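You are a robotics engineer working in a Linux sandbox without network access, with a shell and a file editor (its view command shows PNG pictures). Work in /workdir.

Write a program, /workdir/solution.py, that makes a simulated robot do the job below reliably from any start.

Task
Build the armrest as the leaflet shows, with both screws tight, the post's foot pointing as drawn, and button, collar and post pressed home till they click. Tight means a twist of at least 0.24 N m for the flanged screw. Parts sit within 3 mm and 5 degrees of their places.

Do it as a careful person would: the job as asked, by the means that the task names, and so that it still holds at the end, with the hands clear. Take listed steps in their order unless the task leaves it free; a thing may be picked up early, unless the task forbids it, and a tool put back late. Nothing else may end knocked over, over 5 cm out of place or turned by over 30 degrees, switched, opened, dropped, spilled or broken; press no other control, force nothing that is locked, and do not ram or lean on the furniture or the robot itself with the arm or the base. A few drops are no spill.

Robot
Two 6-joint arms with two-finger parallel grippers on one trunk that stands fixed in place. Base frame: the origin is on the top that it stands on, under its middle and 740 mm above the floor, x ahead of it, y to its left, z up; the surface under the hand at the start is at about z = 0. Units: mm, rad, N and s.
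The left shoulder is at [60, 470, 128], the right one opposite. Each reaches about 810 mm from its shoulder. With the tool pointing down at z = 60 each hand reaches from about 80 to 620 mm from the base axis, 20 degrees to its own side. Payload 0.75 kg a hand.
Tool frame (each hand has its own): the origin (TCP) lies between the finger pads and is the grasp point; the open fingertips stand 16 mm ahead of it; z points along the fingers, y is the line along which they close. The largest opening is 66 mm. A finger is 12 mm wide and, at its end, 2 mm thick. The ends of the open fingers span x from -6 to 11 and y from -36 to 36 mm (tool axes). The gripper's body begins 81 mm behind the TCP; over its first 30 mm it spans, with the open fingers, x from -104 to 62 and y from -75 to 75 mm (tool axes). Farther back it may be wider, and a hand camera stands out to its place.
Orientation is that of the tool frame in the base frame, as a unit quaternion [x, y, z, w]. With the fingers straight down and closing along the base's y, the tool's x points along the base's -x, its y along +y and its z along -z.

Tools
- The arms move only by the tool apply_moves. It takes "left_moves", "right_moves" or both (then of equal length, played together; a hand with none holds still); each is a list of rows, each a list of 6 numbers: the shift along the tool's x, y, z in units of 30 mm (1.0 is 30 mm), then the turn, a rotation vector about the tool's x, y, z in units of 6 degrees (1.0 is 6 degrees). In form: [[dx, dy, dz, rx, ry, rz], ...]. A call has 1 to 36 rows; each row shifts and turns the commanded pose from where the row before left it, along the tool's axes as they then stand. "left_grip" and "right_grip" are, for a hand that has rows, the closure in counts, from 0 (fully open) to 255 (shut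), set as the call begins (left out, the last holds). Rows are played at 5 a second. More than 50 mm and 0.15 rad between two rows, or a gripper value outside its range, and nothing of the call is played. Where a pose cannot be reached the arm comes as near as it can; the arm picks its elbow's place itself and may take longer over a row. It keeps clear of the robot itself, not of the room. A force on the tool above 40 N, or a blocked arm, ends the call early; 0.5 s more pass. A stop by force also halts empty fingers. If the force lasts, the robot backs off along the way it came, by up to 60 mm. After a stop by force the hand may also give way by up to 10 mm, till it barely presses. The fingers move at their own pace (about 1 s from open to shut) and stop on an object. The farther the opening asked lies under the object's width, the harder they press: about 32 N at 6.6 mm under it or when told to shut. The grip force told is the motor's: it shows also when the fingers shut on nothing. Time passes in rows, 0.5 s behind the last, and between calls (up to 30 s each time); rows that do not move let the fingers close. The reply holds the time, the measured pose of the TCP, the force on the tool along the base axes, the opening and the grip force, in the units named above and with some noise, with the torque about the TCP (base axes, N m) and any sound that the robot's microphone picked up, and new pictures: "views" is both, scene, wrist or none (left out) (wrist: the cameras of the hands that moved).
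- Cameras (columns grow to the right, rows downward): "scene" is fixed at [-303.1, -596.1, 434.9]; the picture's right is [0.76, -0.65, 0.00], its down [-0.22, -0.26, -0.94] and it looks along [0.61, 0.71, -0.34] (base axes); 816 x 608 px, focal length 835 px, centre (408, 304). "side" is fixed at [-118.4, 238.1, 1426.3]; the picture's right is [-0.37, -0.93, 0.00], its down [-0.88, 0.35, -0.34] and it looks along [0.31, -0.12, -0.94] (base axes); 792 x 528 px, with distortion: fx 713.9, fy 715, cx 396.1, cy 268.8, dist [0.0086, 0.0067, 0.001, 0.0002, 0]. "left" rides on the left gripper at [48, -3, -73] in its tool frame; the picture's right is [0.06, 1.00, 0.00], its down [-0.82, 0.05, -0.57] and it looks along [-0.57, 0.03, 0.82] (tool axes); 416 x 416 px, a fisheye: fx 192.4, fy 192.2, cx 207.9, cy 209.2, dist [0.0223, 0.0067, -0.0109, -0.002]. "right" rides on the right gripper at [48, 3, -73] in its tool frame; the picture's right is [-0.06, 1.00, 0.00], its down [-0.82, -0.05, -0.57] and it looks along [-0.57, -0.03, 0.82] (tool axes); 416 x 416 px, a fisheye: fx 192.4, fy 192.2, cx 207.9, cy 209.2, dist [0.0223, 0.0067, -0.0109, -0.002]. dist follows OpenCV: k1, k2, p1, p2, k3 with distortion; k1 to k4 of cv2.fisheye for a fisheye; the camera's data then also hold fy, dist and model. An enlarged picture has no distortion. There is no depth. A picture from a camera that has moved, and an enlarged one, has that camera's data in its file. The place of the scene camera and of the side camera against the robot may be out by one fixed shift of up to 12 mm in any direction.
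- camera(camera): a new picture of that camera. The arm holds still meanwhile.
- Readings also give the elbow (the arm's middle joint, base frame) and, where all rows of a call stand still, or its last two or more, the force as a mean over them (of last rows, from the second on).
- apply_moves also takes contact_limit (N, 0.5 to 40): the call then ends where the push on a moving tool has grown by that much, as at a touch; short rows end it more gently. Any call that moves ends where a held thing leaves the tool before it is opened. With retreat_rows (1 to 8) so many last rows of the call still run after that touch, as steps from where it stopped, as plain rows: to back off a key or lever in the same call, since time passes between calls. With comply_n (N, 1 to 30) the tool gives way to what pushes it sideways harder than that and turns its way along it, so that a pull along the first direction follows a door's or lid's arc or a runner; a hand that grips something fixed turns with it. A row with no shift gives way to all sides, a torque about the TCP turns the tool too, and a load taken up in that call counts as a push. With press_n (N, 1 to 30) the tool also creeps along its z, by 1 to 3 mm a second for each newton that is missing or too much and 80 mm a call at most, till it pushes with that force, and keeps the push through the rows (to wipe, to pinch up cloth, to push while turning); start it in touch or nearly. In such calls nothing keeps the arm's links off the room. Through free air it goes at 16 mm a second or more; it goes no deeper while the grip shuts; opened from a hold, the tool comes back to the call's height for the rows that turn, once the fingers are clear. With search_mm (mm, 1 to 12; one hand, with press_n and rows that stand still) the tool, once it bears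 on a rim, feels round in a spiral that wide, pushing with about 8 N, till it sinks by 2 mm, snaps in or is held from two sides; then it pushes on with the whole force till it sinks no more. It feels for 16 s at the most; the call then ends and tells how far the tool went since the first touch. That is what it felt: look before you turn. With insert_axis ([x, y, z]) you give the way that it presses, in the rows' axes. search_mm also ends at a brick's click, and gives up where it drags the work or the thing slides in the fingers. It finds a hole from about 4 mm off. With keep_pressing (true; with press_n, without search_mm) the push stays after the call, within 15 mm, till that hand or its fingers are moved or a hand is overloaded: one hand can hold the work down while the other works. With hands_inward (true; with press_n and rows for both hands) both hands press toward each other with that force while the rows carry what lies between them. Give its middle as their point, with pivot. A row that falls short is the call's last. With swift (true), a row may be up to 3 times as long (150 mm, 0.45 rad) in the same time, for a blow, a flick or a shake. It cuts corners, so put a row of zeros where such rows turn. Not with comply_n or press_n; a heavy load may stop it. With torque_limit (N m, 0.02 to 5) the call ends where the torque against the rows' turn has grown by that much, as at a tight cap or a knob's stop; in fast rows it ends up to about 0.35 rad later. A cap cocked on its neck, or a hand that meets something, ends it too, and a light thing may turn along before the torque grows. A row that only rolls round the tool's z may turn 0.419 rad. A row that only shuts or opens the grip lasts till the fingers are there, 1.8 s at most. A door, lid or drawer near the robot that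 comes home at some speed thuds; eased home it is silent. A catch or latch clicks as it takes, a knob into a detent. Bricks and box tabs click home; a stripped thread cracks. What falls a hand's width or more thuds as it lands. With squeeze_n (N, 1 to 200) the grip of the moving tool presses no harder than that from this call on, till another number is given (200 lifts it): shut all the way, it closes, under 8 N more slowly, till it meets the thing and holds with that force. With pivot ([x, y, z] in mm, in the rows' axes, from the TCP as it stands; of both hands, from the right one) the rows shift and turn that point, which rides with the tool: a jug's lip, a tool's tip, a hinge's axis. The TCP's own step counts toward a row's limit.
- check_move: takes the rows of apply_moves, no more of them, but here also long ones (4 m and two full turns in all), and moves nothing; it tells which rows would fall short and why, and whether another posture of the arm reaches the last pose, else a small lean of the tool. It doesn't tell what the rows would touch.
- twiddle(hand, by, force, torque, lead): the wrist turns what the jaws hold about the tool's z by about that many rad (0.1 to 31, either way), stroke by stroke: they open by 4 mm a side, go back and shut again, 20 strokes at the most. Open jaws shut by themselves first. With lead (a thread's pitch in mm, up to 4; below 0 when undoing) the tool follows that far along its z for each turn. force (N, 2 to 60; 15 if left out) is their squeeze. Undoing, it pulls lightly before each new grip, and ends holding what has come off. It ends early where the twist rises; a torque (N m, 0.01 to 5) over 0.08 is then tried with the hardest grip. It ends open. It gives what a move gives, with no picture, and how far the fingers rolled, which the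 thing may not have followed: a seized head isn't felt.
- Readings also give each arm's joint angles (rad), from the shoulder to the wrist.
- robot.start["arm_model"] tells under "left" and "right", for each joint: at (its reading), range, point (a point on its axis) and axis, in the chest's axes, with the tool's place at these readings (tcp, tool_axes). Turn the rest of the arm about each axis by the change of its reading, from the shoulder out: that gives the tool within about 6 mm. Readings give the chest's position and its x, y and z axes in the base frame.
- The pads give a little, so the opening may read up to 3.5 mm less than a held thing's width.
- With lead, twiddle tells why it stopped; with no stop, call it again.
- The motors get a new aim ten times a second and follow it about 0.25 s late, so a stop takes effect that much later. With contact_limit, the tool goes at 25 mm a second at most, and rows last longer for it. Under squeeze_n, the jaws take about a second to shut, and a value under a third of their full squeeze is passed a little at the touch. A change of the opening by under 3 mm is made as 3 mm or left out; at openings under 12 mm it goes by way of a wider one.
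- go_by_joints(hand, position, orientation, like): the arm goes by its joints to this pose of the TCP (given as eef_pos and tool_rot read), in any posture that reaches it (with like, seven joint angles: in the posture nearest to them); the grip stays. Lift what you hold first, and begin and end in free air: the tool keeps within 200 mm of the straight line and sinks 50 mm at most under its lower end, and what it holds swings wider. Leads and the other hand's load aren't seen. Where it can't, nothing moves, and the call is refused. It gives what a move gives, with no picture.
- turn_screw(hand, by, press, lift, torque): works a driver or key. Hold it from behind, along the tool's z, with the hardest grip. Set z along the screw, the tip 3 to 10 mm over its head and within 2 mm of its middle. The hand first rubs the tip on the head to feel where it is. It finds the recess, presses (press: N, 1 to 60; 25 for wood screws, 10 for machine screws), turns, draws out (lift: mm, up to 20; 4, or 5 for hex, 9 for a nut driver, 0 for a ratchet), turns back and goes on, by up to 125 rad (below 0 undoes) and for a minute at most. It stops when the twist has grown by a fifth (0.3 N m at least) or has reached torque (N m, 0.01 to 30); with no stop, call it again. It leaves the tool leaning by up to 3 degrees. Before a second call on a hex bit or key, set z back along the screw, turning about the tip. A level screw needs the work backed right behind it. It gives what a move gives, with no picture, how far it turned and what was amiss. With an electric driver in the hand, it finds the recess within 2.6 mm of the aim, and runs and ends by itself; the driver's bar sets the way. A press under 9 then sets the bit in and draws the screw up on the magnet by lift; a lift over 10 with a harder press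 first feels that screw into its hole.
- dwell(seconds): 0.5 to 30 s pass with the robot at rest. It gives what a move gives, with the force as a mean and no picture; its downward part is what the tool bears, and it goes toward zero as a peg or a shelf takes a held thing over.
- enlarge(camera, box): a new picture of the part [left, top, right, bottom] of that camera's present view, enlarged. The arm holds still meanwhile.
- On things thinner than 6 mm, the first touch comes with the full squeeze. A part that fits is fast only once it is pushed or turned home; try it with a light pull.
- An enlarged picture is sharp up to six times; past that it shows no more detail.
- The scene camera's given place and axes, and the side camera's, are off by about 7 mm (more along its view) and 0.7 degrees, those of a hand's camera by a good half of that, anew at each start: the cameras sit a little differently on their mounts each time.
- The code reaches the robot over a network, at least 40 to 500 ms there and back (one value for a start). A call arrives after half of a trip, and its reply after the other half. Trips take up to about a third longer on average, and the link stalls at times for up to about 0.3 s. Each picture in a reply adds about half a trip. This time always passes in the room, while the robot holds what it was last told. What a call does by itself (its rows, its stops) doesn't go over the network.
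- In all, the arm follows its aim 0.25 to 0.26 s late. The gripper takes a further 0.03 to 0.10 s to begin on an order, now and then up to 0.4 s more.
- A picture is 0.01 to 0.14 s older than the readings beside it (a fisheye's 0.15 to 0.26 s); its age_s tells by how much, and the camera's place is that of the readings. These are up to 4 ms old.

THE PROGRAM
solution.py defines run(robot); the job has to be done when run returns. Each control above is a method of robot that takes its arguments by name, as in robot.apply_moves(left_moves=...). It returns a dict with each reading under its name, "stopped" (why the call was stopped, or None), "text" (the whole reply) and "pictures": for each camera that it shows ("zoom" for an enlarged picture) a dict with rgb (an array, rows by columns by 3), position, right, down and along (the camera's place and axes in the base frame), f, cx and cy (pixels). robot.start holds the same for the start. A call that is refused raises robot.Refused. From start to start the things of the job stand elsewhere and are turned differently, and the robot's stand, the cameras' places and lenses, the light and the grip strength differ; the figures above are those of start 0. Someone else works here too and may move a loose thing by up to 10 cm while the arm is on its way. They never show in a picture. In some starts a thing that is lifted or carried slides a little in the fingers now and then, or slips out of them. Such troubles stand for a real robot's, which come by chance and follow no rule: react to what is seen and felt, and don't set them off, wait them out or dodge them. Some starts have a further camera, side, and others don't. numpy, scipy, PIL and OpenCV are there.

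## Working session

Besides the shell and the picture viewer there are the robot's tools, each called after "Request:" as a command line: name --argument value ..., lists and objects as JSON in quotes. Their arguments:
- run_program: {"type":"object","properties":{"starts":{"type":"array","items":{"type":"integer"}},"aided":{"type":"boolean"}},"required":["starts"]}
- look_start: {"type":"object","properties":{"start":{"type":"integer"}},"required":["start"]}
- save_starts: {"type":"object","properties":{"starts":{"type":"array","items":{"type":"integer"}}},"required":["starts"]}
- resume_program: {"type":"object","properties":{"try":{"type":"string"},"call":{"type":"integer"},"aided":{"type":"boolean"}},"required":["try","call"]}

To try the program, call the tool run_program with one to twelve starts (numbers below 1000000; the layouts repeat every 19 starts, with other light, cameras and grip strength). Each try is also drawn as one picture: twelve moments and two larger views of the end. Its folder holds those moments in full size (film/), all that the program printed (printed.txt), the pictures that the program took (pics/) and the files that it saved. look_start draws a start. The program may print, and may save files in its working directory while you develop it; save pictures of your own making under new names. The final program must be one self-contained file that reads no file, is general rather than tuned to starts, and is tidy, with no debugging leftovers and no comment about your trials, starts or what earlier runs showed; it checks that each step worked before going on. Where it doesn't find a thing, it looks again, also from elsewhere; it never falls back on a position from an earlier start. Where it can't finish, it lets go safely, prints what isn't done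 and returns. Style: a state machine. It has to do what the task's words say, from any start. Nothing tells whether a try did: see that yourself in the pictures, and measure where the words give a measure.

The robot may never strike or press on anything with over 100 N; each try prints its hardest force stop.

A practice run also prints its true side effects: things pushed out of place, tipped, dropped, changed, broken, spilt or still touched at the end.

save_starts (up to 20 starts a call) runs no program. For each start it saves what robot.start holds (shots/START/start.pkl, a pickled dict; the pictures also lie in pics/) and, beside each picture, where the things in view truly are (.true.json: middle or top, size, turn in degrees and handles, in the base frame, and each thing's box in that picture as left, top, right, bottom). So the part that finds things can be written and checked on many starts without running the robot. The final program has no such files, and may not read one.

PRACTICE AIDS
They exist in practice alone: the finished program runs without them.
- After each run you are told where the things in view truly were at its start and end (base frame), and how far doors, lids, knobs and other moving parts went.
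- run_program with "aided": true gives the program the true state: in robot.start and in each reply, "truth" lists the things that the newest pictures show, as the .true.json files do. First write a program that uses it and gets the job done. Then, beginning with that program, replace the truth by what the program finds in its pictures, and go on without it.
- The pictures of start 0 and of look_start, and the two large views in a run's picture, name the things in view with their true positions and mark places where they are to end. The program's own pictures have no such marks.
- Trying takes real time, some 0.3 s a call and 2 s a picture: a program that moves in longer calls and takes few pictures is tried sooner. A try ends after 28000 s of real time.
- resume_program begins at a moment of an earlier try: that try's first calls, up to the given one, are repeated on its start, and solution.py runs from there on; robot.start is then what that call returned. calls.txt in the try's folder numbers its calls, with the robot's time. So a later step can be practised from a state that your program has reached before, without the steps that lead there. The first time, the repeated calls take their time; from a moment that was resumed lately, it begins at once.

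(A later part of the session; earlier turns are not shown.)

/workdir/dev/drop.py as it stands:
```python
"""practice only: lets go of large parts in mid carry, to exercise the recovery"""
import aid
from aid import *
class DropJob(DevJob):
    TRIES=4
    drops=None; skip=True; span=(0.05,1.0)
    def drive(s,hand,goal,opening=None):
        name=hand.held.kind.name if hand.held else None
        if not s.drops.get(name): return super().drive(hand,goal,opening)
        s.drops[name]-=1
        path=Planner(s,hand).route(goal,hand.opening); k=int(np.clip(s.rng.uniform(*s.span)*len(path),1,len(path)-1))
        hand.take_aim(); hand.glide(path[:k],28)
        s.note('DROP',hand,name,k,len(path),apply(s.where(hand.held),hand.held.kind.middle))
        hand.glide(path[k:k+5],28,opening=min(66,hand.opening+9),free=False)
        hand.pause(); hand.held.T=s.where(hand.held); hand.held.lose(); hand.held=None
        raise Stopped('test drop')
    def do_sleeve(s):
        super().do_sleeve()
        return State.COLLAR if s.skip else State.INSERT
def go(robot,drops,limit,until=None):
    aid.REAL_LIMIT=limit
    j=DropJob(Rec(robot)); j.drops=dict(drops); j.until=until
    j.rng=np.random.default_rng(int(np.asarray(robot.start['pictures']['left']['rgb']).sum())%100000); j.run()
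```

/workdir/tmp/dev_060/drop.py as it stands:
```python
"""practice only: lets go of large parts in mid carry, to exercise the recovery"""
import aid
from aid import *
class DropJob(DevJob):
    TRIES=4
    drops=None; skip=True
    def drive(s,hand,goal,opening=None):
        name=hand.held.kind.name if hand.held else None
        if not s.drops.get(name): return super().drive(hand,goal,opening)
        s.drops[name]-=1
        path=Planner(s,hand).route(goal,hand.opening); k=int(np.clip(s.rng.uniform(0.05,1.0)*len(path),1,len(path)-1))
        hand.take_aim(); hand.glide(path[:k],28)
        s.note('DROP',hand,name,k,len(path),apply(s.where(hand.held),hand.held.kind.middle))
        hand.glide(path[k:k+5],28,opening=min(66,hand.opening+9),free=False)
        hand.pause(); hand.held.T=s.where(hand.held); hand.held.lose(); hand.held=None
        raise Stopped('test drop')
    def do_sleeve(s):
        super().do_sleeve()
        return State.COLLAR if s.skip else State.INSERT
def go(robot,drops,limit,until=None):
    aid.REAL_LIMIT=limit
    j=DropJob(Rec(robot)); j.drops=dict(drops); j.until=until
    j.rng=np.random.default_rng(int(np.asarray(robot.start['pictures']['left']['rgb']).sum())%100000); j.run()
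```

Request:
run_program --starts '[6,7,13,9,2,3,8,14,15,16]' --aided true

```text
start 6: the program ran to its end; ended at 268 s after 188 calls; force stops 0; side effects: none; picture: runs/062_start6/film.png
truly, at the start (base frame, mm): backing plate middle [385.0, 190.0, 24.0], turned 0.0 degrees; arm sleeve middle [466.0, 344.0, 50.0], turned 16.0 degrees; button spring middle [536.0, -183.0, 13.0], turned -151.0 degrees; flanged screw middle [260.0, -254.0, 9.0], turned 17.0 degrees; flanged screw middle [308.0, -79.0, 6.0], turned -98.0 degrees; height button middle [253.0, -135.0, 11.0], turned -132.0 degrees; guide collar middle [523.0, -29.0, 9.0], turned -34.0 degrees; arm post middle [450.0, -253.0, 41.0], turned -139.0 degrees; arm pad middle [395.0, -15.0, 31.0], turned -90.0 degrees; cross screwdriver middle [375.0, -325.0, 15.0], turned -1.0 degrees; leaflet middle [679.0, 25.0, 133.0], turned -90.0 degrees
truly, at the end (base frame, mm): backing plate middle [395.0, -16.0, 40.0], turned 90.0 degrees; arm sleeve middle [466.0, 344.0, 50.0], turned 16.0 degrees; button spring middle [536.0, -183.0, 13.0], turned -151.0 degrees; flanged screw middle [260.0, -254.0, 9.0], turned 17.0 degrees; flanged screw middle [308.0, -79.0, 6.0], turned -98.0 degrees; height button middle [253.0, -135.0, 11.0], turned -132.0 degrees; guide collar middle [523.0, -29.0, 9.0], turned -34.0 degrees; arm post middle [450.0, -253.0, 41.0], turned -139.0 degrees; arm pad middle [395.0, -15.0, 31.0], turned -90.0 degrees; cross screwdriver middle [375.0, -325.0, 15.0], turned -1.0 degrees; leaflet middle [679.0, 25.0, 133.0], turned -90.0 degrees
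laying the plate over the studs: test drop
The armrest is built.

start 7: the program ran to its end; ended at 206 s after 135 calls; force stops 0; side effects: none; picture: runs/062_start7/film.png
truly, at the start (base frame, mm): backing plate middle [385.0, 190.0, 24.0], turned 0.0 degrees; arm sleeve middle [459.0, 363.0, 50.0], turned -100.0 degrees; button spring middle [265.0, -142.0, 13.0], turned 66.0 degrees; flanged screw middle [430.0, -167.0, 9.0], turned -127.0 degrees; flanged screw middle [294.0, 109.0, 9.0], turned 53.0 degrees; height button middle [228.0, -52.0, 11.0], turned -90.0 degrees; guide collar middle [328.0, -210.0, 9.0], turned -95.0 degrees; arm post middle [503.0, -185.0, 22.0], turned 125.0 degrees; arm pad middle [395.0, -15.0, 31.0], turned -90.0 degrees; cross screwdriver middle [379.0, -355.0, 15.0], turned 17.0 degrees; leaflet middle [679.0, 25.0, 133.0], turned -90.0 degrees
truly, at the end (base frame, mm): backing plate middle [395.0, -14.0, 40.0], turned -90.0 degrees; arm sleeve middle [459.0, 363.0, 50.0], turned -100.0 degrees; button spring middle [265.0, -142.0, 13.0], turned 66.0 degrees; flanged screw middle [430.0, -167.0, 9.0], turned -127.0 degrees; flanged screw middle [294.0, 109.0, 9.0], turned 53.0 degrees; height button middle [228.0, -52.0, 11.0], turned -90.0 degrees; guide collar middle [328.0, -210.0, 9.0], turned -95.0 degrees; arm post middle [503.0, -185.0, 22.0], turned 125.0 degrees; arm pad middle [395.0, -15.0, 31.0], turned -90.0 degrees; cross screwdriver middle [379.0, -355.0, 15.0], turned 17.0 degrees; leaflet middle [679.0, 25.0, 133.0], turned -90.0 degrees
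laying the plate over the studs: test drop
The armrest is built.

start 13: the program ran to its end; ended at 400 s after 264 calls; force stops 0; side effects: none; picture: runs/062_start13/film.png
truly, at the start (base frame, mm): backing plate middle [385.0, 190.0, 24.0], turned 0.0 degrees; arm sleeve middle [280.0, 327.0, 50.0], turned -25.0 degrees; button spring middle [196.0, -232.0, 13.0], turned -23.0 degrees; flanged screw middle [198.0, -82.0, 9.0], turned 35.0 degrees; flanged screw middle [526.0, 23.0, 9.0], turned 92.0 degrees; height button middle [376.0, -209.0, 11.0], turned -43.0 degrees; guide collar middle [494.0, -100.0, 9.0], turned 158.0 degrees; arm post middle [501.0, -211.0, 31.0], turned -62.0 degrees; arm pad middle [395.0, -15.0, 31.0], turned -90.0 degrees; cross screwdriver middle [284.0, -300.0, 15.0], turned 7.0 degrees; leaflet middle [679.0, 25.0, 133.0], turned -90.0 degrees
truly, at the end (base frame, mm): backing plate middle [394.0, 153.0, 24.0], turned 1.0 degrees; arm sleeve middle [280.0, 327.0, 50.0], turned -25.0 degrees; button spring middle [196.0, -232.0, 13.0], turned -23.0 degrees; flanged screw middle [198.0, -82.0, 9.0], turned 35.0 degrees; flanged screw middle [526.0, 23.0, 9.0], turned 92.0 degrees; height button middle [376.0, -209.0, 11.0], turned -43.0 degrees; guide collar middle [494.0, -100.0, 9.0], turned 158.0 degrees; arm post middle [501.0, -211.0, 31.0], turned -62.0 degrees; cross screwdriver middle [284.0, -300.0, 15.0], turned 7.0 degrees; insulating tape middle [685.0, 465.0, 10.0], turned -90.0 degrees; arm pad middle [395.0, -15.0, 31.0], turned -90.0 degrees
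laying the plate over the studs: test drop
laying the plate over the studs: the left hand was stopped: stopped in row 6 (left hand): the held thing left the tool; the commanded pose is now the measured one
laying the plate over the studs: the plate is nowhere to be seen
laying the plate over the studs: the plate is nowhere to be seen
Not done: laying the plate over the studs; setting the sleeve over the studs; setting the screws in; running the screws down; tightening the screws; putting the screwdriver back; setting the spring in; pressing the button home; pressing the collar home; pressing the post home; taking the hands clear

start 9: the program ran to its end; ended at 201 s after 133 calls; force stops 0; side effects: none; picture: runs/062_start9/film.png
truly, at the start (base frame, mm): backing plate middle [335.0, 290.0, 24.0], turned 0.0 degrees; arm sleeve middle [336.0, 374.0, 50.0], turned 179.0 degrees; button spring middle [481.0, 67.0, 13.0], turned 84.0 degrees; flanged screw middle [454.0, 152.0, 9.0], turned -2.0 degrees; flanged screw middle [192.0, -148.0, 9.0], turned 110.0 degrees; height button middle [466.0, 1.0, 11.0], turned -86.0 degrees; guide collar middle [141.0, -27.0, 9.0], turned 25.0 degrees; arm post middle [403.0, -144.0, 22.0], turned -82.0 degrees; arm pad middle [345.0, 85.0, 31.0], turned -90.0 degrees; cross screwdriver middle [325.0, -226.0, 15.0], turned -4.0 degrees; leaflet middle [614.0, 115.0, 133.0], turned -93.0 degrees
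truly, at the end (base frame, mm): backing plate middle [345.0, 86.0, 40.0], turned -90.0 degrees; arm sleeve middle [336.0, 374.0, 50.0], turned 179.0 degrees; button spring middle [481.0, 67.0, 13.0], turned 84.0 degrees; flanged screw middle [454.0, 152.0, 9.0], turned -2.0 degrees; flanged screw middle [192.0, -148.0, 9.0], turned 110.0 degrees; height button middle [466.0, 1.0, 11.0], turned -86.0 degrees; guide collar middle [141.0, -27.0, 9.0], turned 25.0 degrees; arm post middle [403.0, -144.0, 22.0], turned -82.0 degrees; arm pad middle [345.0, 85.0, 31.0], turned -90.0 degrees; leaflet middle [614.0, 115.0, 133.0], turned -93.0 degrees; cross screwdriver middle [325.0, -226.0, 15.0], turned -4.0 degrees; marker pen middle [655.0, -355.0, 9.0], turned -105.0 degrees
laying the plate over the studs: test drop
The armrest is built.

start 2: the program ran to its end; ended at 455 s after 284 calls; force stops 0; side effects: none; picture: runs/062_start2/film.png
truly, at the start (base frame, mm): backing plate middle [385.0, 190.0, 24.0], turned 0.0 degrees; arm sleeve middle [447.0, 333.0, 50.0], turned 39.0 degrees; button spring middle [217.0, -179.0, 13.0], turned -179.0 degrees; flanged screw middle [517.0, 106.0, 9.0], turned 122.0 degrees; flanged screw middle [246.0, -75.0, 9.0], turned 45.0 degrees; height button middle [283.0, -167.0, 11.0], turned -50.0 degrees; guide collar middle [174.0, -11.0, 9.0], turned -44.0 degrees; arm post middle [496.0, -161.0, 30.0], turned 0.0 degrees; arm pad middle [395.0, -15.0, 31.0], turned -90.0 degrees; cross screwdriver middle [360.0, -314.0, 15.0], turned 15.0 degrees; leaflet middle [679.0, 25.0, 133.0], turned -90.0 degrees
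truly, at the end (base frame, mm): backing plate middle [385.0, 152.0, 24.0], turned 0.0 degrees; arm sleeve middle [447.0, 333.0, 50.0], turned 39.0 degrees; button spring middle [217.0, -179.0, 13.0], turned -179.0 degrees; flanged screw middle [517.0, 106.0, 9.0], turned 122.0 degrees; flanged screw middle [246.0, -75.0, 9.0], turned 45.0 degrees; height button middle [283.0, -167.0, 11.0], turned -50.0 degrees; guide collar middle [174.0, -11.0, 9.0], turned -44.0 degrees; arm post middle [496.0, -161.0, 30.0], turned 0.0 degrees; cross screwdriver middle [360.0, -314.0, 15.0], turned 15.0 degrees; insulating tape middle [685.0, 465.0, 10.0], turned -90.0 degrees
laying the plate over the studs: test drop
laying the plate over the studs: the plate is nowhere to be seen
laying the plate over the studs: the plate is nowhere to be seen
laying the plate over the studs: the plate is nowhere to be seen
Not done: laying the plate over the studs; setting the sleeve over the studs; setting the screws in; running the screws down; tightening the screws; putting the screwdriver back; setting the spring in; pressing the button home; pressing the collar home; pressing the post home; taking the hands clear

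start 3: the program ran to its end; ended at 223 s after 129 calls; force stops 0; side effects: none; picture: runs/062_start3/film.png
truly, at the start (base frame, mm): backing plate middle [385.0, 240.0, 24.0], turned 0.0 degrees; arm sleeve middle [417.0, 375.0, 50.0], turned -14.0 degrees; button spring middle [283.0, -184.0, 13.0], turned 31.0 degrees; flanged screw middle [366.0, -143.0, 9.0], turned 36.0 degrees; flanged screw middle [238.0, -49.0, 9.0], turned 122.0 degrees; height button middle [161.0, -61.0, 11.0], turned 169.0 degrees; guide collar middle [618.0, -181.0, 9.0], turned -34.0 degrees; arm post middle [235.0, 43.0, 30.0], turned -180.0 degrees; arm pad middle [395.0, 35.0, 31.0], turned -90.0 degrees; cross screwdriver middle [293.0, -279.0, 15.0], turned -8.0 degrees; leaflet middle [649.0, 149.0, 133.0], turned -87.0 degrees
truly, at the end (base frame, mm): backing plate middle [395.0, 35.0, 40.0], turned -90.0 degrees; arm sleeve middle [417.0, 375.0, 50.0], turned -14.0 degrees; button spring middle [283.0, -184.0, 13.0], turned 31.0 degrees; flanged screw middle [366.0, -143.0, 9.0], turned 36.0 degrees; flanged screw middle [238.0, -49.0, 9.0], turned 122.0 degrees; height button middle [161.0, -61.0, 11.0], turned 169.0 degrees; guide collar middle [618.0, -181.0, 9.0], turned -34.0 degrees; arm post middle [235.0, 43.0, 30.0], turned -180.0 degrees; arm pad middle [395.0, 35.0, 31.0], turned -90.0 degrees; leaflet middle [649.0, 149.0, 133.0], turned -87.0 degrees; cross screwdriver middle [293.0, -279.0, 15.0], turned -8.0 degrees
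laying the plate over the studs: test drop
The armrest is built.

start 8: the program ran to its end; ended at 429 s after 283 calls; force stops 0; side effects: none; picture: runs/062_start8/film.png
truly, at the start (base frame, mm): backing plate middle [385.0, 190.0, 24.0], turned 0.0 degrees; arm sleeve middle [450.0, 358.0, 50.0], turned 84.0 degrees; button spring middle [281.0, 97.0, 13.0], turned -64.0 degrees; flanged screw middle [315.0, -45.0, 9.0], turned 142.0 degrees; flanged screw middle [279.0, 260.0, 9.0], turned -27.0 degrees; height button middle [316.0, 4.0, 11.0], turned -121.0 degrees; guide collar middle [143.0, 41.0, 9.0], turned -53.0 degrees; arm post middle [270.0, -148.0, 22.0], turned 93.0 degrees; arm pad middle [395.0, -15.0, 31.0], turned -90.0 degrees; cross screwdriver middle [379.0, -345.0, 15.0], turned -36.0 degrees; leaflet middle [647.0, 126.0, 133.0], turned -86.0 degrees
truly, at the end (base frame, mm): backing plate middle [385.0, 155.0, 24.0], turned 1.0 degrees; arm sleeve middle [450.0, 358.0, 50.0], turned 84.0 degrees; button spring middle [281.0, 97.0, 13.0], turned -64.0 degrees; flanged screw middle [315.0, -45.0, 9.0], turned 142.0 degrees; flanged screw middle [279.0, 260.0, 9.0], turned -27.0 degrees; height button middle [316.0, 4.0, 11.0], turned -121.0 degrees; guide collar middle [143.0, 41.0, 9.0], turned -53.0 degrees; arm post middle [270.0, -148.0, 22.0], turned 93.0 degrees; cross screwdriver middle [379.0, -345.0, 15.0], turned -36.0 degrees; leaflet middle [647.0, 126.0, 133.0], turned -86.0 degrees; insulating tape middle [685.0, 465.0, 10.0], turned -90.0 degrees
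laying the plate over the studs: test drop
laying the plate over the studs: the plate is nowhere to be seen
laying the plate over the studs: the plate is nowhere to be seen
laying the plate over the studs: the plate is nowhere to be seen
Not done: laying the plate over the studs; setting the sleeve over the studs; setting the screws in; running the screws down; tightening the screws; putting the screwdriver back; setting the spring in; pressing the button home; pressing the collar home; pressing the post home; taking the hands clear

start 14: the program ran to its end; ended at 264 s after 132 calls; force stops 0; side effects: none; picture: runs/062_start14/film.png
truly, at the start (base frame, mm): backing plate middle [335.0, 240.0, 24.0], turned 0.0 degrees; arm sleeve middle [260.0, 414.0, 50.0], turned -91.0 degrees; button spring middle [180.0, 134.0, 13.0], turned 175.0 degrees; flanged screw middle [453.0, -28.0, 9.0], turned 58.0 degrees; flanged screw middle [482.0, -91.0, 9.0], turned -131.0 degrees; height button middle [144.0, 20.0, 11.0], turned 59.0 degrees; guide collar middle [469.0, 63.0, 9.0], turned 142.0 degrees; arm post middle [345.0, -182.0, 22.0], turned -10.0 degrees; arm pad middle [345.0, 35.0, 31.0], turned -90.0 degrees; cross screwdriver middle [430.0, -302.0, 15.0], turned 7.0 degrees; leaflet middle [629.0, 75.0, 133.0], turned -90.0 degrees
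truly, at the end (base frame, mm): backing plate middle [345.0, 36.0, 40.0], turned -90.0 degrees; arm sleeve middle [260.0, 414.0, 50.0], turned -91.0 degrees; button spring middle [180.0, 134.0, 13.0], turned 175.0 degrees; flanged screw middle [453.0, -28.0, 9.0], turned 58.0 degrees; flanged screw middle [482.0, -91.0, 9.0], turned -131.0 degrees; height button middle [144.0, 20.0, 11.0], turned 59.0 degrees; guide collar middle [469.0, 63.0, 9.0], turned 142.0 degrees; arm post middle [345.0, -182.0, 22.0], turned -10.0 degrees; arm pad middle [345.0, 35.0, 31.0], turned -90.0 degrees; leaflet middle [629.0, 75.0, 133.0], turned -90.0 degrees; cross screwdriver middle [430.0, -302.0, 15.0], turned 7.0 degrees; marker pen middle [655.0, -405.0, 9.0], turned -105.0 degrees
laying the plate over the studs: test drop
The armrest is built.

start 15: the program ran to its end; ended at 226 s after 135 calls; force stops 0; side effects: none; picture: runs/062_start15/film.png
truly, at the start (base frame, mm): backing plate middle [385.0, 240.0, 24.0], turned 0.0 degrees; arm sleeve middle [335.0, 400.0, 50.0], turned -145.0 degrees; button spring middle [316.0, 97.0, 5.0], turned -92.0 degrees; flanged screw middle [171.0, -90.0, 9.0], turned -101.0 degrees; flanged screw middle [412.0, -201.0, 9.0], turned 87.0 degrees; height button middle [352.0, -135.0, 11.0], turned -161.0 degrees; guide collar middle [153.0, 61.0, 9.0], turned -69.0 degrees; arm post middle [185.0, -189.0, 22.0], turned 99.0 degrees; arm pad middle [395.0, 35.0, 31.0], turned -90.0 degrees; cross screwdriver middle [379.0, -281.0, 15.0], turned 11.0 degrees; leaflet middle [639.0, -30.0, 133.0], turned -93.0 degrees
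truly, at the end (base frame, mm): backing plate middle [395.0, 36.0, 40.0], turned -90.0 degrees; arm sleeve middle [335.0, 400.0, 50.0], turned -145.0 degrees; button spring middle [316.0, 97.0, 5.0], turned -92.0 degrees; flanged screw middle [171.0, -90.0, 9.0], turned -101.0 degrees; flanged screw middle [412.0, -201.0, 9.0], turned 87.0 degrees; height button middle [352.0, -135.0, 11.0], turned -161.0 degrees; guide collar middle [153.0, 61.0, 9.0], turned -69.0 degrees; arm post middle [185.0, -189.0, 22.0], turned 99.0 degrees; arm pad middle [395.0, 35.0, 31.0], turned -90.0 degrees; leaflet middle [639.0, -30.0, 133.0], turned -93.0 degrees; cross screwdriver middle [379.0, -281.0, 15.0], turned 11.0 degrees
laying the plate over the studs: the left hand was stopped: stopped in row 6 (left hand): the held thing left the tool; the commanded pose is now the measured one
The armrest is built.

start 16: the program ran to its end; ended at 236 s after 149 calls; force stops 0; side effects: none; picture: runs/062_start16/film.png
truly, at the start (base frame, mm): backing plate middle [335.0, 240.0, 24.0], turned 0.0 degrees; arm sleeve middle [345.0, 418.0, 50.0], turned -88.0 degrees; button spring middle [277.0, -190.0, 13.0], turned 46.0 degrees; flanged screw middle [159.0, -22.0, 9.0], turned 92.0 degrees; flanged screw middle [506.0, -44.0, 9.0], turned -107.0 degrees; height button middle [498.0, -88.0, 11.0], turned -179.0 degrees; guide collar middle [443.0, -101.0, 9.0], turned 82.0 degrees; arm post middle [433.0, 23.0, 29.0], turned 15.0 degrees; arm pad middle [345.0, 35.0, 31.0], turned -90.0 degrees; cross screwdriver middle [448.0, -235.0, 15.0], turned 27.0 degrees; leaflet middle [629.0, 75.0, 133.0], turned -90.0 degrees
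truly, at the end (base frame, mm): backing plate middle [344.0, 35.0, 40.0], turned -90.0 degrees; arm sleeve middle [345.0, 418.0, 50.0], turned -88.0 degrees; button spring middle [277.0, -190.0, 13.0], turned 46.0 degrees; flanged screw middle [159.0, -22.0, 9.0], turned 92.0 degrees; flanged screw middle [506.0, -44.0, 9.0], turned -107.0 degrees; height button middle [498.0, -88.0, 11.0], turned -179.0 degrees; guide collar middle [443.0, -101.0, 9.0], turned 82.0 degrees; arm post middle [476.0, 376.0, 78.0], turned 59.0 degrees; arm pad middle [345.0, 35.0, 31.0], turned -90.0 degrees; leaflet middle [629.0, 75.0, 133.0], turned -90.0 degrees; cross screwdriver middle [448.0, -235.0, 15.0], turned 27.0 degrees; marker pen middle [655.0, -405.0, 9.0], turned -105.0 degrees
laying the plate over the studs: test drop
The armrest is built.
```

```bash
cd /workdir; for s in 6 13; do grep -v "jig\|checkpoint\|refit" runs/062_start$s/log.txt | sed -n '/DROP l plate/,$p' | cut -c1-175 | head -16; done; for s in 7 9 3 14 16; do grep  "large  plate\|pick l plate\|closed l" runs/062_start$s/log.txt | tail -3 | cut -c1-150; done;  grep "large  plate" runs/062_start{2,8}/log.txt | cut -c1-170; cat tmp/o1.txt tmp/o2.txt
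```

```text
77 132s DROP l plate 11 29 [386.7 124.4 91.7]
79 TROUBLE PLATE m_hand.Stopped: test drop ['step', 'do_plate', 'mount', 'set_in', 'travel', 'drive']
97 155s large  plate sh 0.94 n 524 sc 1.84 moved  p [395.4 138.6 8.0] tilt 4 ERR [1.02 0.45 -1.00] yaw 1 tilt 16 z 0.0 #15
97 155s pick l plate 48 3.72 74.31 62
101 162s inspect l plate sh 0.90 n 329 sc 1.83 moved [-0.4 0.3 3.8 -5.3 0.5 -0.2] p [395.0 138.9 11.8] tilt 8 ERR [0.6 0.7 2.8] yaw 1 tilt 16 z 0.0 #16
104 168s at grasp l [0.43 -0.86 0.91] [-8.4 3.3 0.5]
106 170s closed l 0.00 24.70 48
116 182s large  plate sh 0.92 n 650 sc 1.82 moved  p [398.0 135.5 7.0] tilt 3 ERR [-0.4 -0.7 -3.0] yaw -2 tilt 18 z 0.0 #17
116 182s pick l plate 48 2.65 68.37 62
120 190s inspect l plate sh 0.96 n 360 sc 1.90 moved [1.2 0.8 -1.0 -10.5 -0.4 -0.0] p [399.2 136.3 6.1] tilt 13 ERR [0.8 0.1 -3.9] yaw -2 tilt 18 z 0.0 #18
120 190s pick l plate 47.54 0.88 33.36 62
124 197s inspect l plate sh 0.97 n 410 sc 1.92 moved [-0.4 0.2 1.2 -3.4 0.4 0.0] p [398.8 136.5 7.2] tilt 16 ERR [0.4 0.3 -2.8] yaw -2 tilt 18 z 0.0 #19
134 208s at grasp l [0.57 0.40 0.88] [5.7 -3.8 11.4]
136 211s closed l 45.40 31.80 47.54
141 218s hold l plate sh 0.96 n 258 sc 0.00 moved [-0.54 -1.84 0.94 -0.52 -0.80 0.72] p [153.4 164.7 38.5] tilt 15 ERR [0.12 0.06 0.49] yaw 0 tilt 15 z 28.0 #20
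143 221s put l plate [0.51 0.72 -0.56] [0.0 -0.8 2.5]
80 137s DROP l plate 10 29 [392.1 150.7 92.8]
82 TROUBLE PLATE m_hand.Stopped: test drop ['step', 'do_plate', 'mount', 'set_in', 'travel', 'drive']
100 162s large  plate sh 0.91 n 555 sc 1.82 moved  p [394.0 156.2 9.8] tilt 3 ERR [-0.42 0.13 0.78] yaw 0 tilt 17 z 0.0 #15
100 162s pick l plate 48 0.00 60.17 55
104 167s inspect l plate sh 0.89 n 444 sc 1.78 moved [-0.1 0.0 -5.0 -4.2 -0.0 -0.1] p [393.9 156.3 8.8] tilt 4 ERR [-0.56 0.18 -0.18] yaw 0 tilt 17 z 0.0 #16
104 167s pick l plate 48 4.19 72.42 62
108 176s inspect l plate sh 0.92 n 319 sc 1.87 moved [-0.07 -0.16 0.99 -1.37 0.32 -0.13] p [393.8 156.1 9.8] tilt 6 ERR [-0.63 0.02 0.81] yaw 0 tilt 17 z 0.0 #17
111 181s at grasp l [0.48 0.20 0.62] [1.3 -1.3 2.2]
113 184s closed l 47.00 32.90 48
114 185s leave l 0.04 29.42 56
  [115 apply_moves] stopped in row 6 (left hand): the held thing left the tool; the commanded pose is now the measured one None
115 TROUBLE PLATE m_hand.Stopped: the left hand was stopped: stopped in row 6 (left hand): the held thing left the tool; the commanded pose is now the measured one ['step', 'd
135 211s propped  plate sh 0.98 n 820 sc 1.90 moved  p [394.8 160.7 13.1] tilt 32 ERR [-0.65 0.61 0.14] yaw 0 tilt 151 z 0.0 #19
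135 211s large  plate sh 0.98 n 820 sc 1.90 moved  p [394.8 160.7 13.1] tilt 32 ERR [-0.65 0.61 0.14] yaw 0 tilt 151 z 0.0 #20
135 211s pick l plate 44.90 5.84 42.17 55
139 227s inspect l plate sh 0.97 n 407 sc 1.88 moved [1.0 -1.1 0.2 -6.3 1.7 0.7] p [395.7 159.6 13.3] tilt 26 ERR [0.31 -0.47 0.30] yaw 0 tilt 151 z 0.0 #21
102 167s large  plate sh 1.00 n 625 sc 1.81 moved  p [398.2 175.1 23.4] tilt 0 ERR [-0.41 0.42 -0.61] yaw -5 tilt 0 z 22.0 #15
102 167s pick l plate 48 20.00 4.72 62
111 178s closed l 47.20 31.10 48
96 162s large  plate sh 1.00 n 623 sc 1.88 moved  p [340.1 292.0 23.9] tilt 0 ERR [0.21 -0.04 -0.11] yaw 0 tilt 0 z 22.0 #15
96 162s pick l plate 48 10.00 3.93 62
110 180s closed l 47.20 33.00 48
104 187s large  plate sh 0.99 n 621 sc 1.86 moved  p [392.7 239.6 23.1] tilt 0 ERR [-0.36 0.08 -0.91] yaw -1 tilt 0 z 22.0 #17
104 187s pick l plate 48 0.00 2.62 62
112 202s closed l 47.30 33.00 48
104 219s large  plate sh 1.00 n 623 sc 1.82 moved  p [326.1 245.9 23.3] tilt 0 ERR [0.30 -0.26 -0.74] yaw 0 tilt 0 z 22.0 #17
104 219s pick l plate 48 10.00 2.43 62
112 236s closed l 47.20 32.20 48
123 207s large  plate sh 0.99 n 597 sc 1.85 moved  p [336.2 241.0 23.2] tilt 1 ERR [-0.66 0.51 -0.76] yaw 0 tilt 0 z 22.0 #18
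123 207s pick l plate 48 10.00 2.43 62
131 220s closed l 47.30 33.00 48
runs/062_start2/log.txt:30 33s large  plate sh 0.99 n 2259 sc 1.85 moved  p [383.3 184.2 23.7] tilt 1 ERR [0.10 0.08 -0.25] yaw 0 tilt 0 z 22.0 #1
runs/062_start2/log.txt:97 170s large  plate sh 0.94 n 758 sc 1.86 moved  p [381.9 148.1 12.6] tilt 32 ERR [-0.09 -0.08 -1.36] yaw 0 tilt 30 z 0.0 #15
runs/062_start2/log.txt:123 209s large  plate sh 0.64 n 493 sc 0.87 moved  p [378.6 115.4 12.0] tilt 4 ERR [-4.3 -30.8 -12.0] yaw 0 tilt 90 z 0.0 #18
runs/062_start2/log.txt:141 236s large  plate sh 0.00 n 0 sc 0.00 moved  p [0.00 0.00 2.00] tilt 0 ERR [-383.0 -146.1 -22.0] yaw 0 tilt 90 z 0.0 #19
runs/062_start2/log.txt:163 270s large  plate sh 0.00 n 0 sc 0.00 moved  p [0.00 0.00 2.00] tilt 0 ERR [-383.0 -146.1 -22.0] yaw 0 tilt 90 z 0.0 #20
runs/062_start2/log.txt:181 296s large  plate sh 0.71 n 321 sc 0.88 moved  p [398.8 155.6 3.9] tilt 3 ERR [15.8 9.5 -20.1] yaw 0 tilt 90 z 0.0 #23
runs/062_start2/log.txt:199 325s large  plate sh 0.00 n 0 sc 0.00 moved  p [0.00 0.00 2.00] tilt 0 ERR [-383.0 -146.1 -22.0] yaw 0 tilt 90 z 0.0 #24
runs/062_start2/log.txt:221 356s large  plate sh 0.00 n 0 sc 0.00 moved  p [0.00 0.00 2.00] tilt 0 ERR [-383.0 -146.1 -22.0] yaw 0 tilt 90 z 0.0 #25
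runs/062_start2/log.txt:239 383s large  plate sh 0.61 n 475 sc 0.84 moved  p [390.8 115.9 12.6] tilt 4 ERR [7.9 -30.2 -11.4] yaw 0 tilt 90 z 0.0 #28
runs/062_start2/log.txt:257 411s large  plate sh 0.00 n 0 sc 0.00 moved  p [0.00 0.00 2.00] tilt 0 ERR [-383.0 -146.1 -22.0] yaw 0 tilt 90 z 0.0 #29
runs/062_start2/log.txt:279 444s large  plate sh 0.00 n 0 sc 0.00 moved  p [0.00 0.00 2.00] tilt 0 ERR [-383.0 -146.1 -22.0] yaw 0 tilt 90 z 0.0 #30
runs/062_start8/log.txt:32 35s large  plate sh 0.97 n 2171 sc 1.83 moved  p [393.3 193.5 23.5] tilt 0 ERR [0.14 0.17 -0.47] yaw 0 tilt 0 z 22.0 #1
runs/062_start8/log.txt:102 170s large  plate sh 0.95 n 785 sc 1.86 moved  p [392.5 156.0 13.3] tilt 31 ERR [0.22 0.73 0.29] yaw 0 tilt 29 z 0.0 #17
runs/062_start8/log.txt:122 203s large  plate sh 0.64 n 475 sc 0.90 moved  p [389.2 129.3 13.4] tilt 4 ERR [-4.1 -29.0 -10.6] yaw 1 tilt 90 z 0.0 #20
runs/062_start8/log.txt:140 229s large  plate sh 0.88 n 191 sc 0.94 moved  p [641.6 344.8 12.6] tilt 5 ERR [248.3 186.5 -11.4] yaw 1 tilt 90 z 0.0 #21
runs/062_start8/log.txt:162 259s large  plate sh 0.00 n 0 sc 0.00 moved  p [0.00 0.00 2.00] tilt 0 ERR [-393.3 -158.3 -22.0] yaw 1 tilt 90 z 0.0 #22
runs/062_start8/log.txt:180 284s large  plate sh 0.62 n 469 sc 0.89 moved  p [389.3 129.5 14.4] tilt 3 ERR [-4.0 -28.8 -9.6] yaw 1 tilt 90 z 0.0 #25
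runs/062_start8/log.txt:198 309s large  plate sh 0.89 n 195 sc 0.98 moved  p [642.3 344.1 12.5] tilt 6 ERR [249.0 185.8 -11.5] yaw 1 tilt 90 z 0.0 #26
runs/062_start8/log.txt:220 339s large  plate sh 0.00 n 0 sc 0.00 moved  p [0.00 0.00 2.00] tilt 0 ERR [-393.3 -158.3 -22.0] yaw 1 tilt 90 z 0.0 #27
runs/062_start8/log.txt:238 364s large  plate sh 0.62 n 472 sc 0.89 moved  p [389.5 129.1 12.6] tilt 4 ERR [-3.8 -29.2 -11.4] yaw 1 tilt 90 z 0.0 #30
runs/062_start8/log.txt:256 389s large  plate sh 0.88 n 193 sc 0.94 moved  p [642.2 344.5 12.4] tilt 5 ERR [248.9 186.2 -11.6] yaw 1 tilt 90 z 0.0 #31
runs/062_start8/log.txt:278 420s large  plate sh 0.00 n 0 sc 0.00 moved  p [0.00 0.00 2.00] tilt 0 ERR [-393.3 -158.3 -22.0] yaw 1 tilt 90 z 0.0 #32
5 29/36 mid [82.0 30.0 39.0] yaw -111 up [0.08 -0.89 -0.45] sle:NONE[17, 20]
5 30/36 mid [84.0 30.0 38.0] yaw -102 up [0.05 -0.89 -0.46] sle:NONE[17, 20]
7 30/33 mid [87.0 19.0 37.0] yaw -92 up [0.00 -0.89 -0.46] sle:NONE[17, 20]
8 50/66 mid [93.0 26.0 37.0] yaw -98 up [0.06 -0.90 -0.43] sle:NONE[17, 20]
11 29/32 mid [87.0 25.0 37.0] yaw -84 up [-0.00 -0.89 -0.46] sle:NONE[17, 20]
[(('direct', 0), 52), (('fail', 2), 5), (('shift', 0), 37), (('shift', 1), 1)]
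0 17/37 mid [123.0 -12.0 22.0] yaw -99 up [1.00 0.00 0.03] pos:NONE[4, 4][371s]
0 18/37 mid [121.0 7.0 41.0] yaw 147 up [0.96 0.29 -0.06] pos:NONE[4, 4][148s]
[(('fail', 2), 2)]
```

```bash
cd /workdir && pkill -f t121; for s in 2 8 ; do grep -v "jig\|checkpoint\|refit" runs/062_start$s/log.txt | sed -n '/DROP l plate/,$p' | cut -c1-175 | head -10; done; grep -v "jig\|checkpoint\|refit" runs/062_start13/log.txt | sed -n '/^139 /,$p' | cut -c1-175 | head -6; grep -v "jig\|checkpoint\|refit" runs/062_start16/log.txt | grep "post" | cut -c1-175 | head
```

```text
77 145s DROP l plate 5 26 [384.9 176.7 95.7]
79 TROUBLE PLATE m_hand.Stopped: test drop ['step', 'do_plate', 'mount', 'set_in', 'travel', 'drive']
97 170s propped  plate sh 0.94 n 758 sc 1.86 moved  p [381.9 148.1 12.6] tilt 32 ERR [-0.09 -0.08 -1.36] yaw 0 tilt 30 z 0.0 #14
97 170s large  plate sh 0.94 n 758 sc 1.86 moved  p [381.9 148.1 12.6] tilt 32 ERR [-0.09 -0.08 -1.36] yaw 0 tilt 30 z 0.0 #15
97 170s pick l plate 44.90 5.53 44.20 52
101 180s inspect l plate sh 0.98 n 476 sc 1.93 moved [-1.2 0.4 -2.9 -3.9 0.3 -0.1] p [380.7 148.4 9.7] tilt 28 ERR [-1.3 0.3 -4.3] yaw 0 tilt 30 z 0.0 #16
111 192s at grasp l [0.93 -0.23 1.39] [-2.4 3.5 6.6]
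113 194s closed l 3.50 27.00 44.90
123 209s propped  plate sh 0.70 n 465 sc 0.93 moved  p [365.9 116.7 18.3] tilt 20 ERR [-17.1 -29.4 -5.7] yaw 0 tilt 90 z 0.0 #17
123 209s large  plate sh 0.64 n 493 sc 0.87 moved  p [378.6 115.4 12.0] tilt 4 ERR [-4.3 -30.8 -12.0] yaw 0 tilt 90 z 0.0 #18
82 147s DROP l plate 6 29 [395.6 179.1 93.0]
84 TROUBLE PLATE m_hand.Stopped: test drop ['step', 'do_plate', 'mount', 'set_in', 'travel', 'drive']
102 170s propped  plate sh 0.95 n 785 sc 1.86 moved  p [392.5 156.0 13.3] tilt 31 ERR [0.22 0.73 0.29] yaw 0 tilt 29 z 0.0 #16
102 170s large  plate sh 0.95 n 785 sc 1.86 moved  p [392.5 156.0 13.3] tilt 31 ERR [0.22 0.73 0.29] yaw 0 tilt 29 z 0.0 #17
102 170s pick l plate 44.90 5.48 41.63 59
106 181s inspect l plate sh 0.92 n 430 sc 1.87 moved [-1.1 0.0 -3.3 -3.3 0.3 0.1] p [391.4 156.1 10.0] tilt 28 ERR [-0.9 0.8 -3.0] yaw 0 tilt 29 z 0.0 #18
110 187s at grasp l [0.46 0.14 0.97] [-2.2 1.5 6.4]
112 190s closed l 3.60 26.70 44.90
122 203s propped  plate sh 0.65 n 513 sc 0.93 moved  p [379.7 127.8 8.1] tilt 20 ERR [-13.6 -30.5 -15.9] yaw 1 tilt 90 z 0.0 #19
122 203s large  plate sh 0.64 n 475 sc 0.90 moved  p [389.2 129.3 13.4] tilt 4 ERR [-4.1 -29.0 -10.6] yaw 1 tilt 90 z 0.0 #20
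139 227s inspect l plate sh 0.97 n 407 sc 1.88 moved [1.0 -1.1 0.2 -6.3 1.7 0.7] p [395.7 159.6 13.3] tilt 26 ERR [0.31 -0.47 0.30] yaw 0 tilt 151 z 0.0 #21
149 238s at grasp l [1.76 0.33 1.56] [7.8 -4.3 11.2]
151 240s closed l 3.50 33.40 44.90
161 252s propped  plate sh 0.75 n 624 sc 0.99 moved  p [397.1 164.5 12.6] tilt 44 ERR [3.7 3.4 -11.4] yaw 1 tilt 90 z 0.0 #22
161 252s large  plate sh 0.59 n 292 sc 0.82 moved  p [390.8 171.3 1.3] tilt 1 ERR [-2.6 10.2 -22.7] yaw 1 tilt 90 z 0.0 #23
179 279s large  plate sh 0.00 n 0 sc 0.00 moved  p [0.00 0.00 2.00] tilt 0 ERR [-393.4 -161.1 -22.0] yaw 1 tilt 90 z 0.0 #24
30 30s large  post sh 0.85 n 1214 sc 1.64 moved  p [435.4 24.0 28.3] tilt 88 ERR [-0.15 -0.87 -0.69] yaw 15 tilt 88 z -4.0 #4
59 95s pick l post 20 33.02 11.97 34
64 128s inspect l post sh 0.91 n 598 sc 1.67 moved [-0.9 -2.6 -2.4 -1.3 0.4 0.2] p [434.5 21.4 25.9] tilt 87 ERR [-1.0 -3.5 -3.1] yaw 15 tilt 88 z -4.0 #12
74 146s hold l post sh 0.98 n 455 sc 0.00 moved [1.3 2.1 0.9 -1.1 0.4 -0.1] p [468.0 376.8 107.0] tilt 179 ERR [-5.4 -2.2 -0.0] yaw 60 tilt 178 z 28.0 #13
79 151s put l post [1.48 0.67 1.22] [-2.4 1.5 5.1]
89 164s large  post sh 0.87 n 579 sc 1.57 moved  p [477.4 377.8 73.5] tilt 180 ERR [-0.0 -0.2 -4.5] yaw 59 tilt 180 z 0.0 #14
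```

```bash
cd /workdir; ls; ls dev; wc -l dev/*.py; cat solution.py; cat tmp/ed.py
```

```text
build.py
dev
pics
runs
shots
solution.py
start0
tmp
tools_montage.py
__pycache__
aid.py
ba2.py
basic.py
drop.py
fake.py
fl.py
header.txt
m_cell.py
m_find.py
m_geom.py
m_hand.py
m_job.py
m_kin.py
m_move.py
m_parts.py
m_plan.py
m_screw.py
m_shapes.py
m_skill.py
m_stock.py
m_vision.py
m_work.py
mover.py
param.py
sv.py
trace.py
util.py
   100 dev/aid.py
    40 dev/ba2.py
    45 dev/basic.py
    23 dev/drop.py
    29 dev/fake.py
    26 dev/fl.py
    88 dev/m_cell.py
   193 dev/m_find.py
   105 dev/m_geom.py
   425 dev/m_hand.py
   178 dev/m_job.py
    90 dev/m_kin.py
    77 dev/m_move.py
   184 dev/m_parts.py
   230 dev/m_plan.py
   202 dev/m_screw.py
   228 dev/m_shapes.py
   306 dev/m_skill.py
   167 dev/m_stock.py
   402 dev/m_vision.py
   273 dev/m_work.py
    31 dev/mover.py
    73 dev/param.py
    29 dev/sv.py
    23 dev/trace.py
    36 dev/util.py
  3603 total
import sys; sys.path.insert(0,'/workdir/dev')
from drop import *
DropJob.span=(0.17,0.42)
def run(robot): go(robot,dict(plate=1),700,until='SLEEVE')
def sub(path, old, new, count=1):
    path='/workdir/dev/'+path
    s=open(path).read()
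    assert old in s, (path, old)
    open(path,'w').write(s.replace(old,new,count))
def cut(path,a,b,new):
    p='/workdir/dev/'+path; s=open(p).read(); i=s.index(a); j=s.index(b,i) if b else len(s)
    open(p,'w').write(s[:i]+new+s[j:])
```

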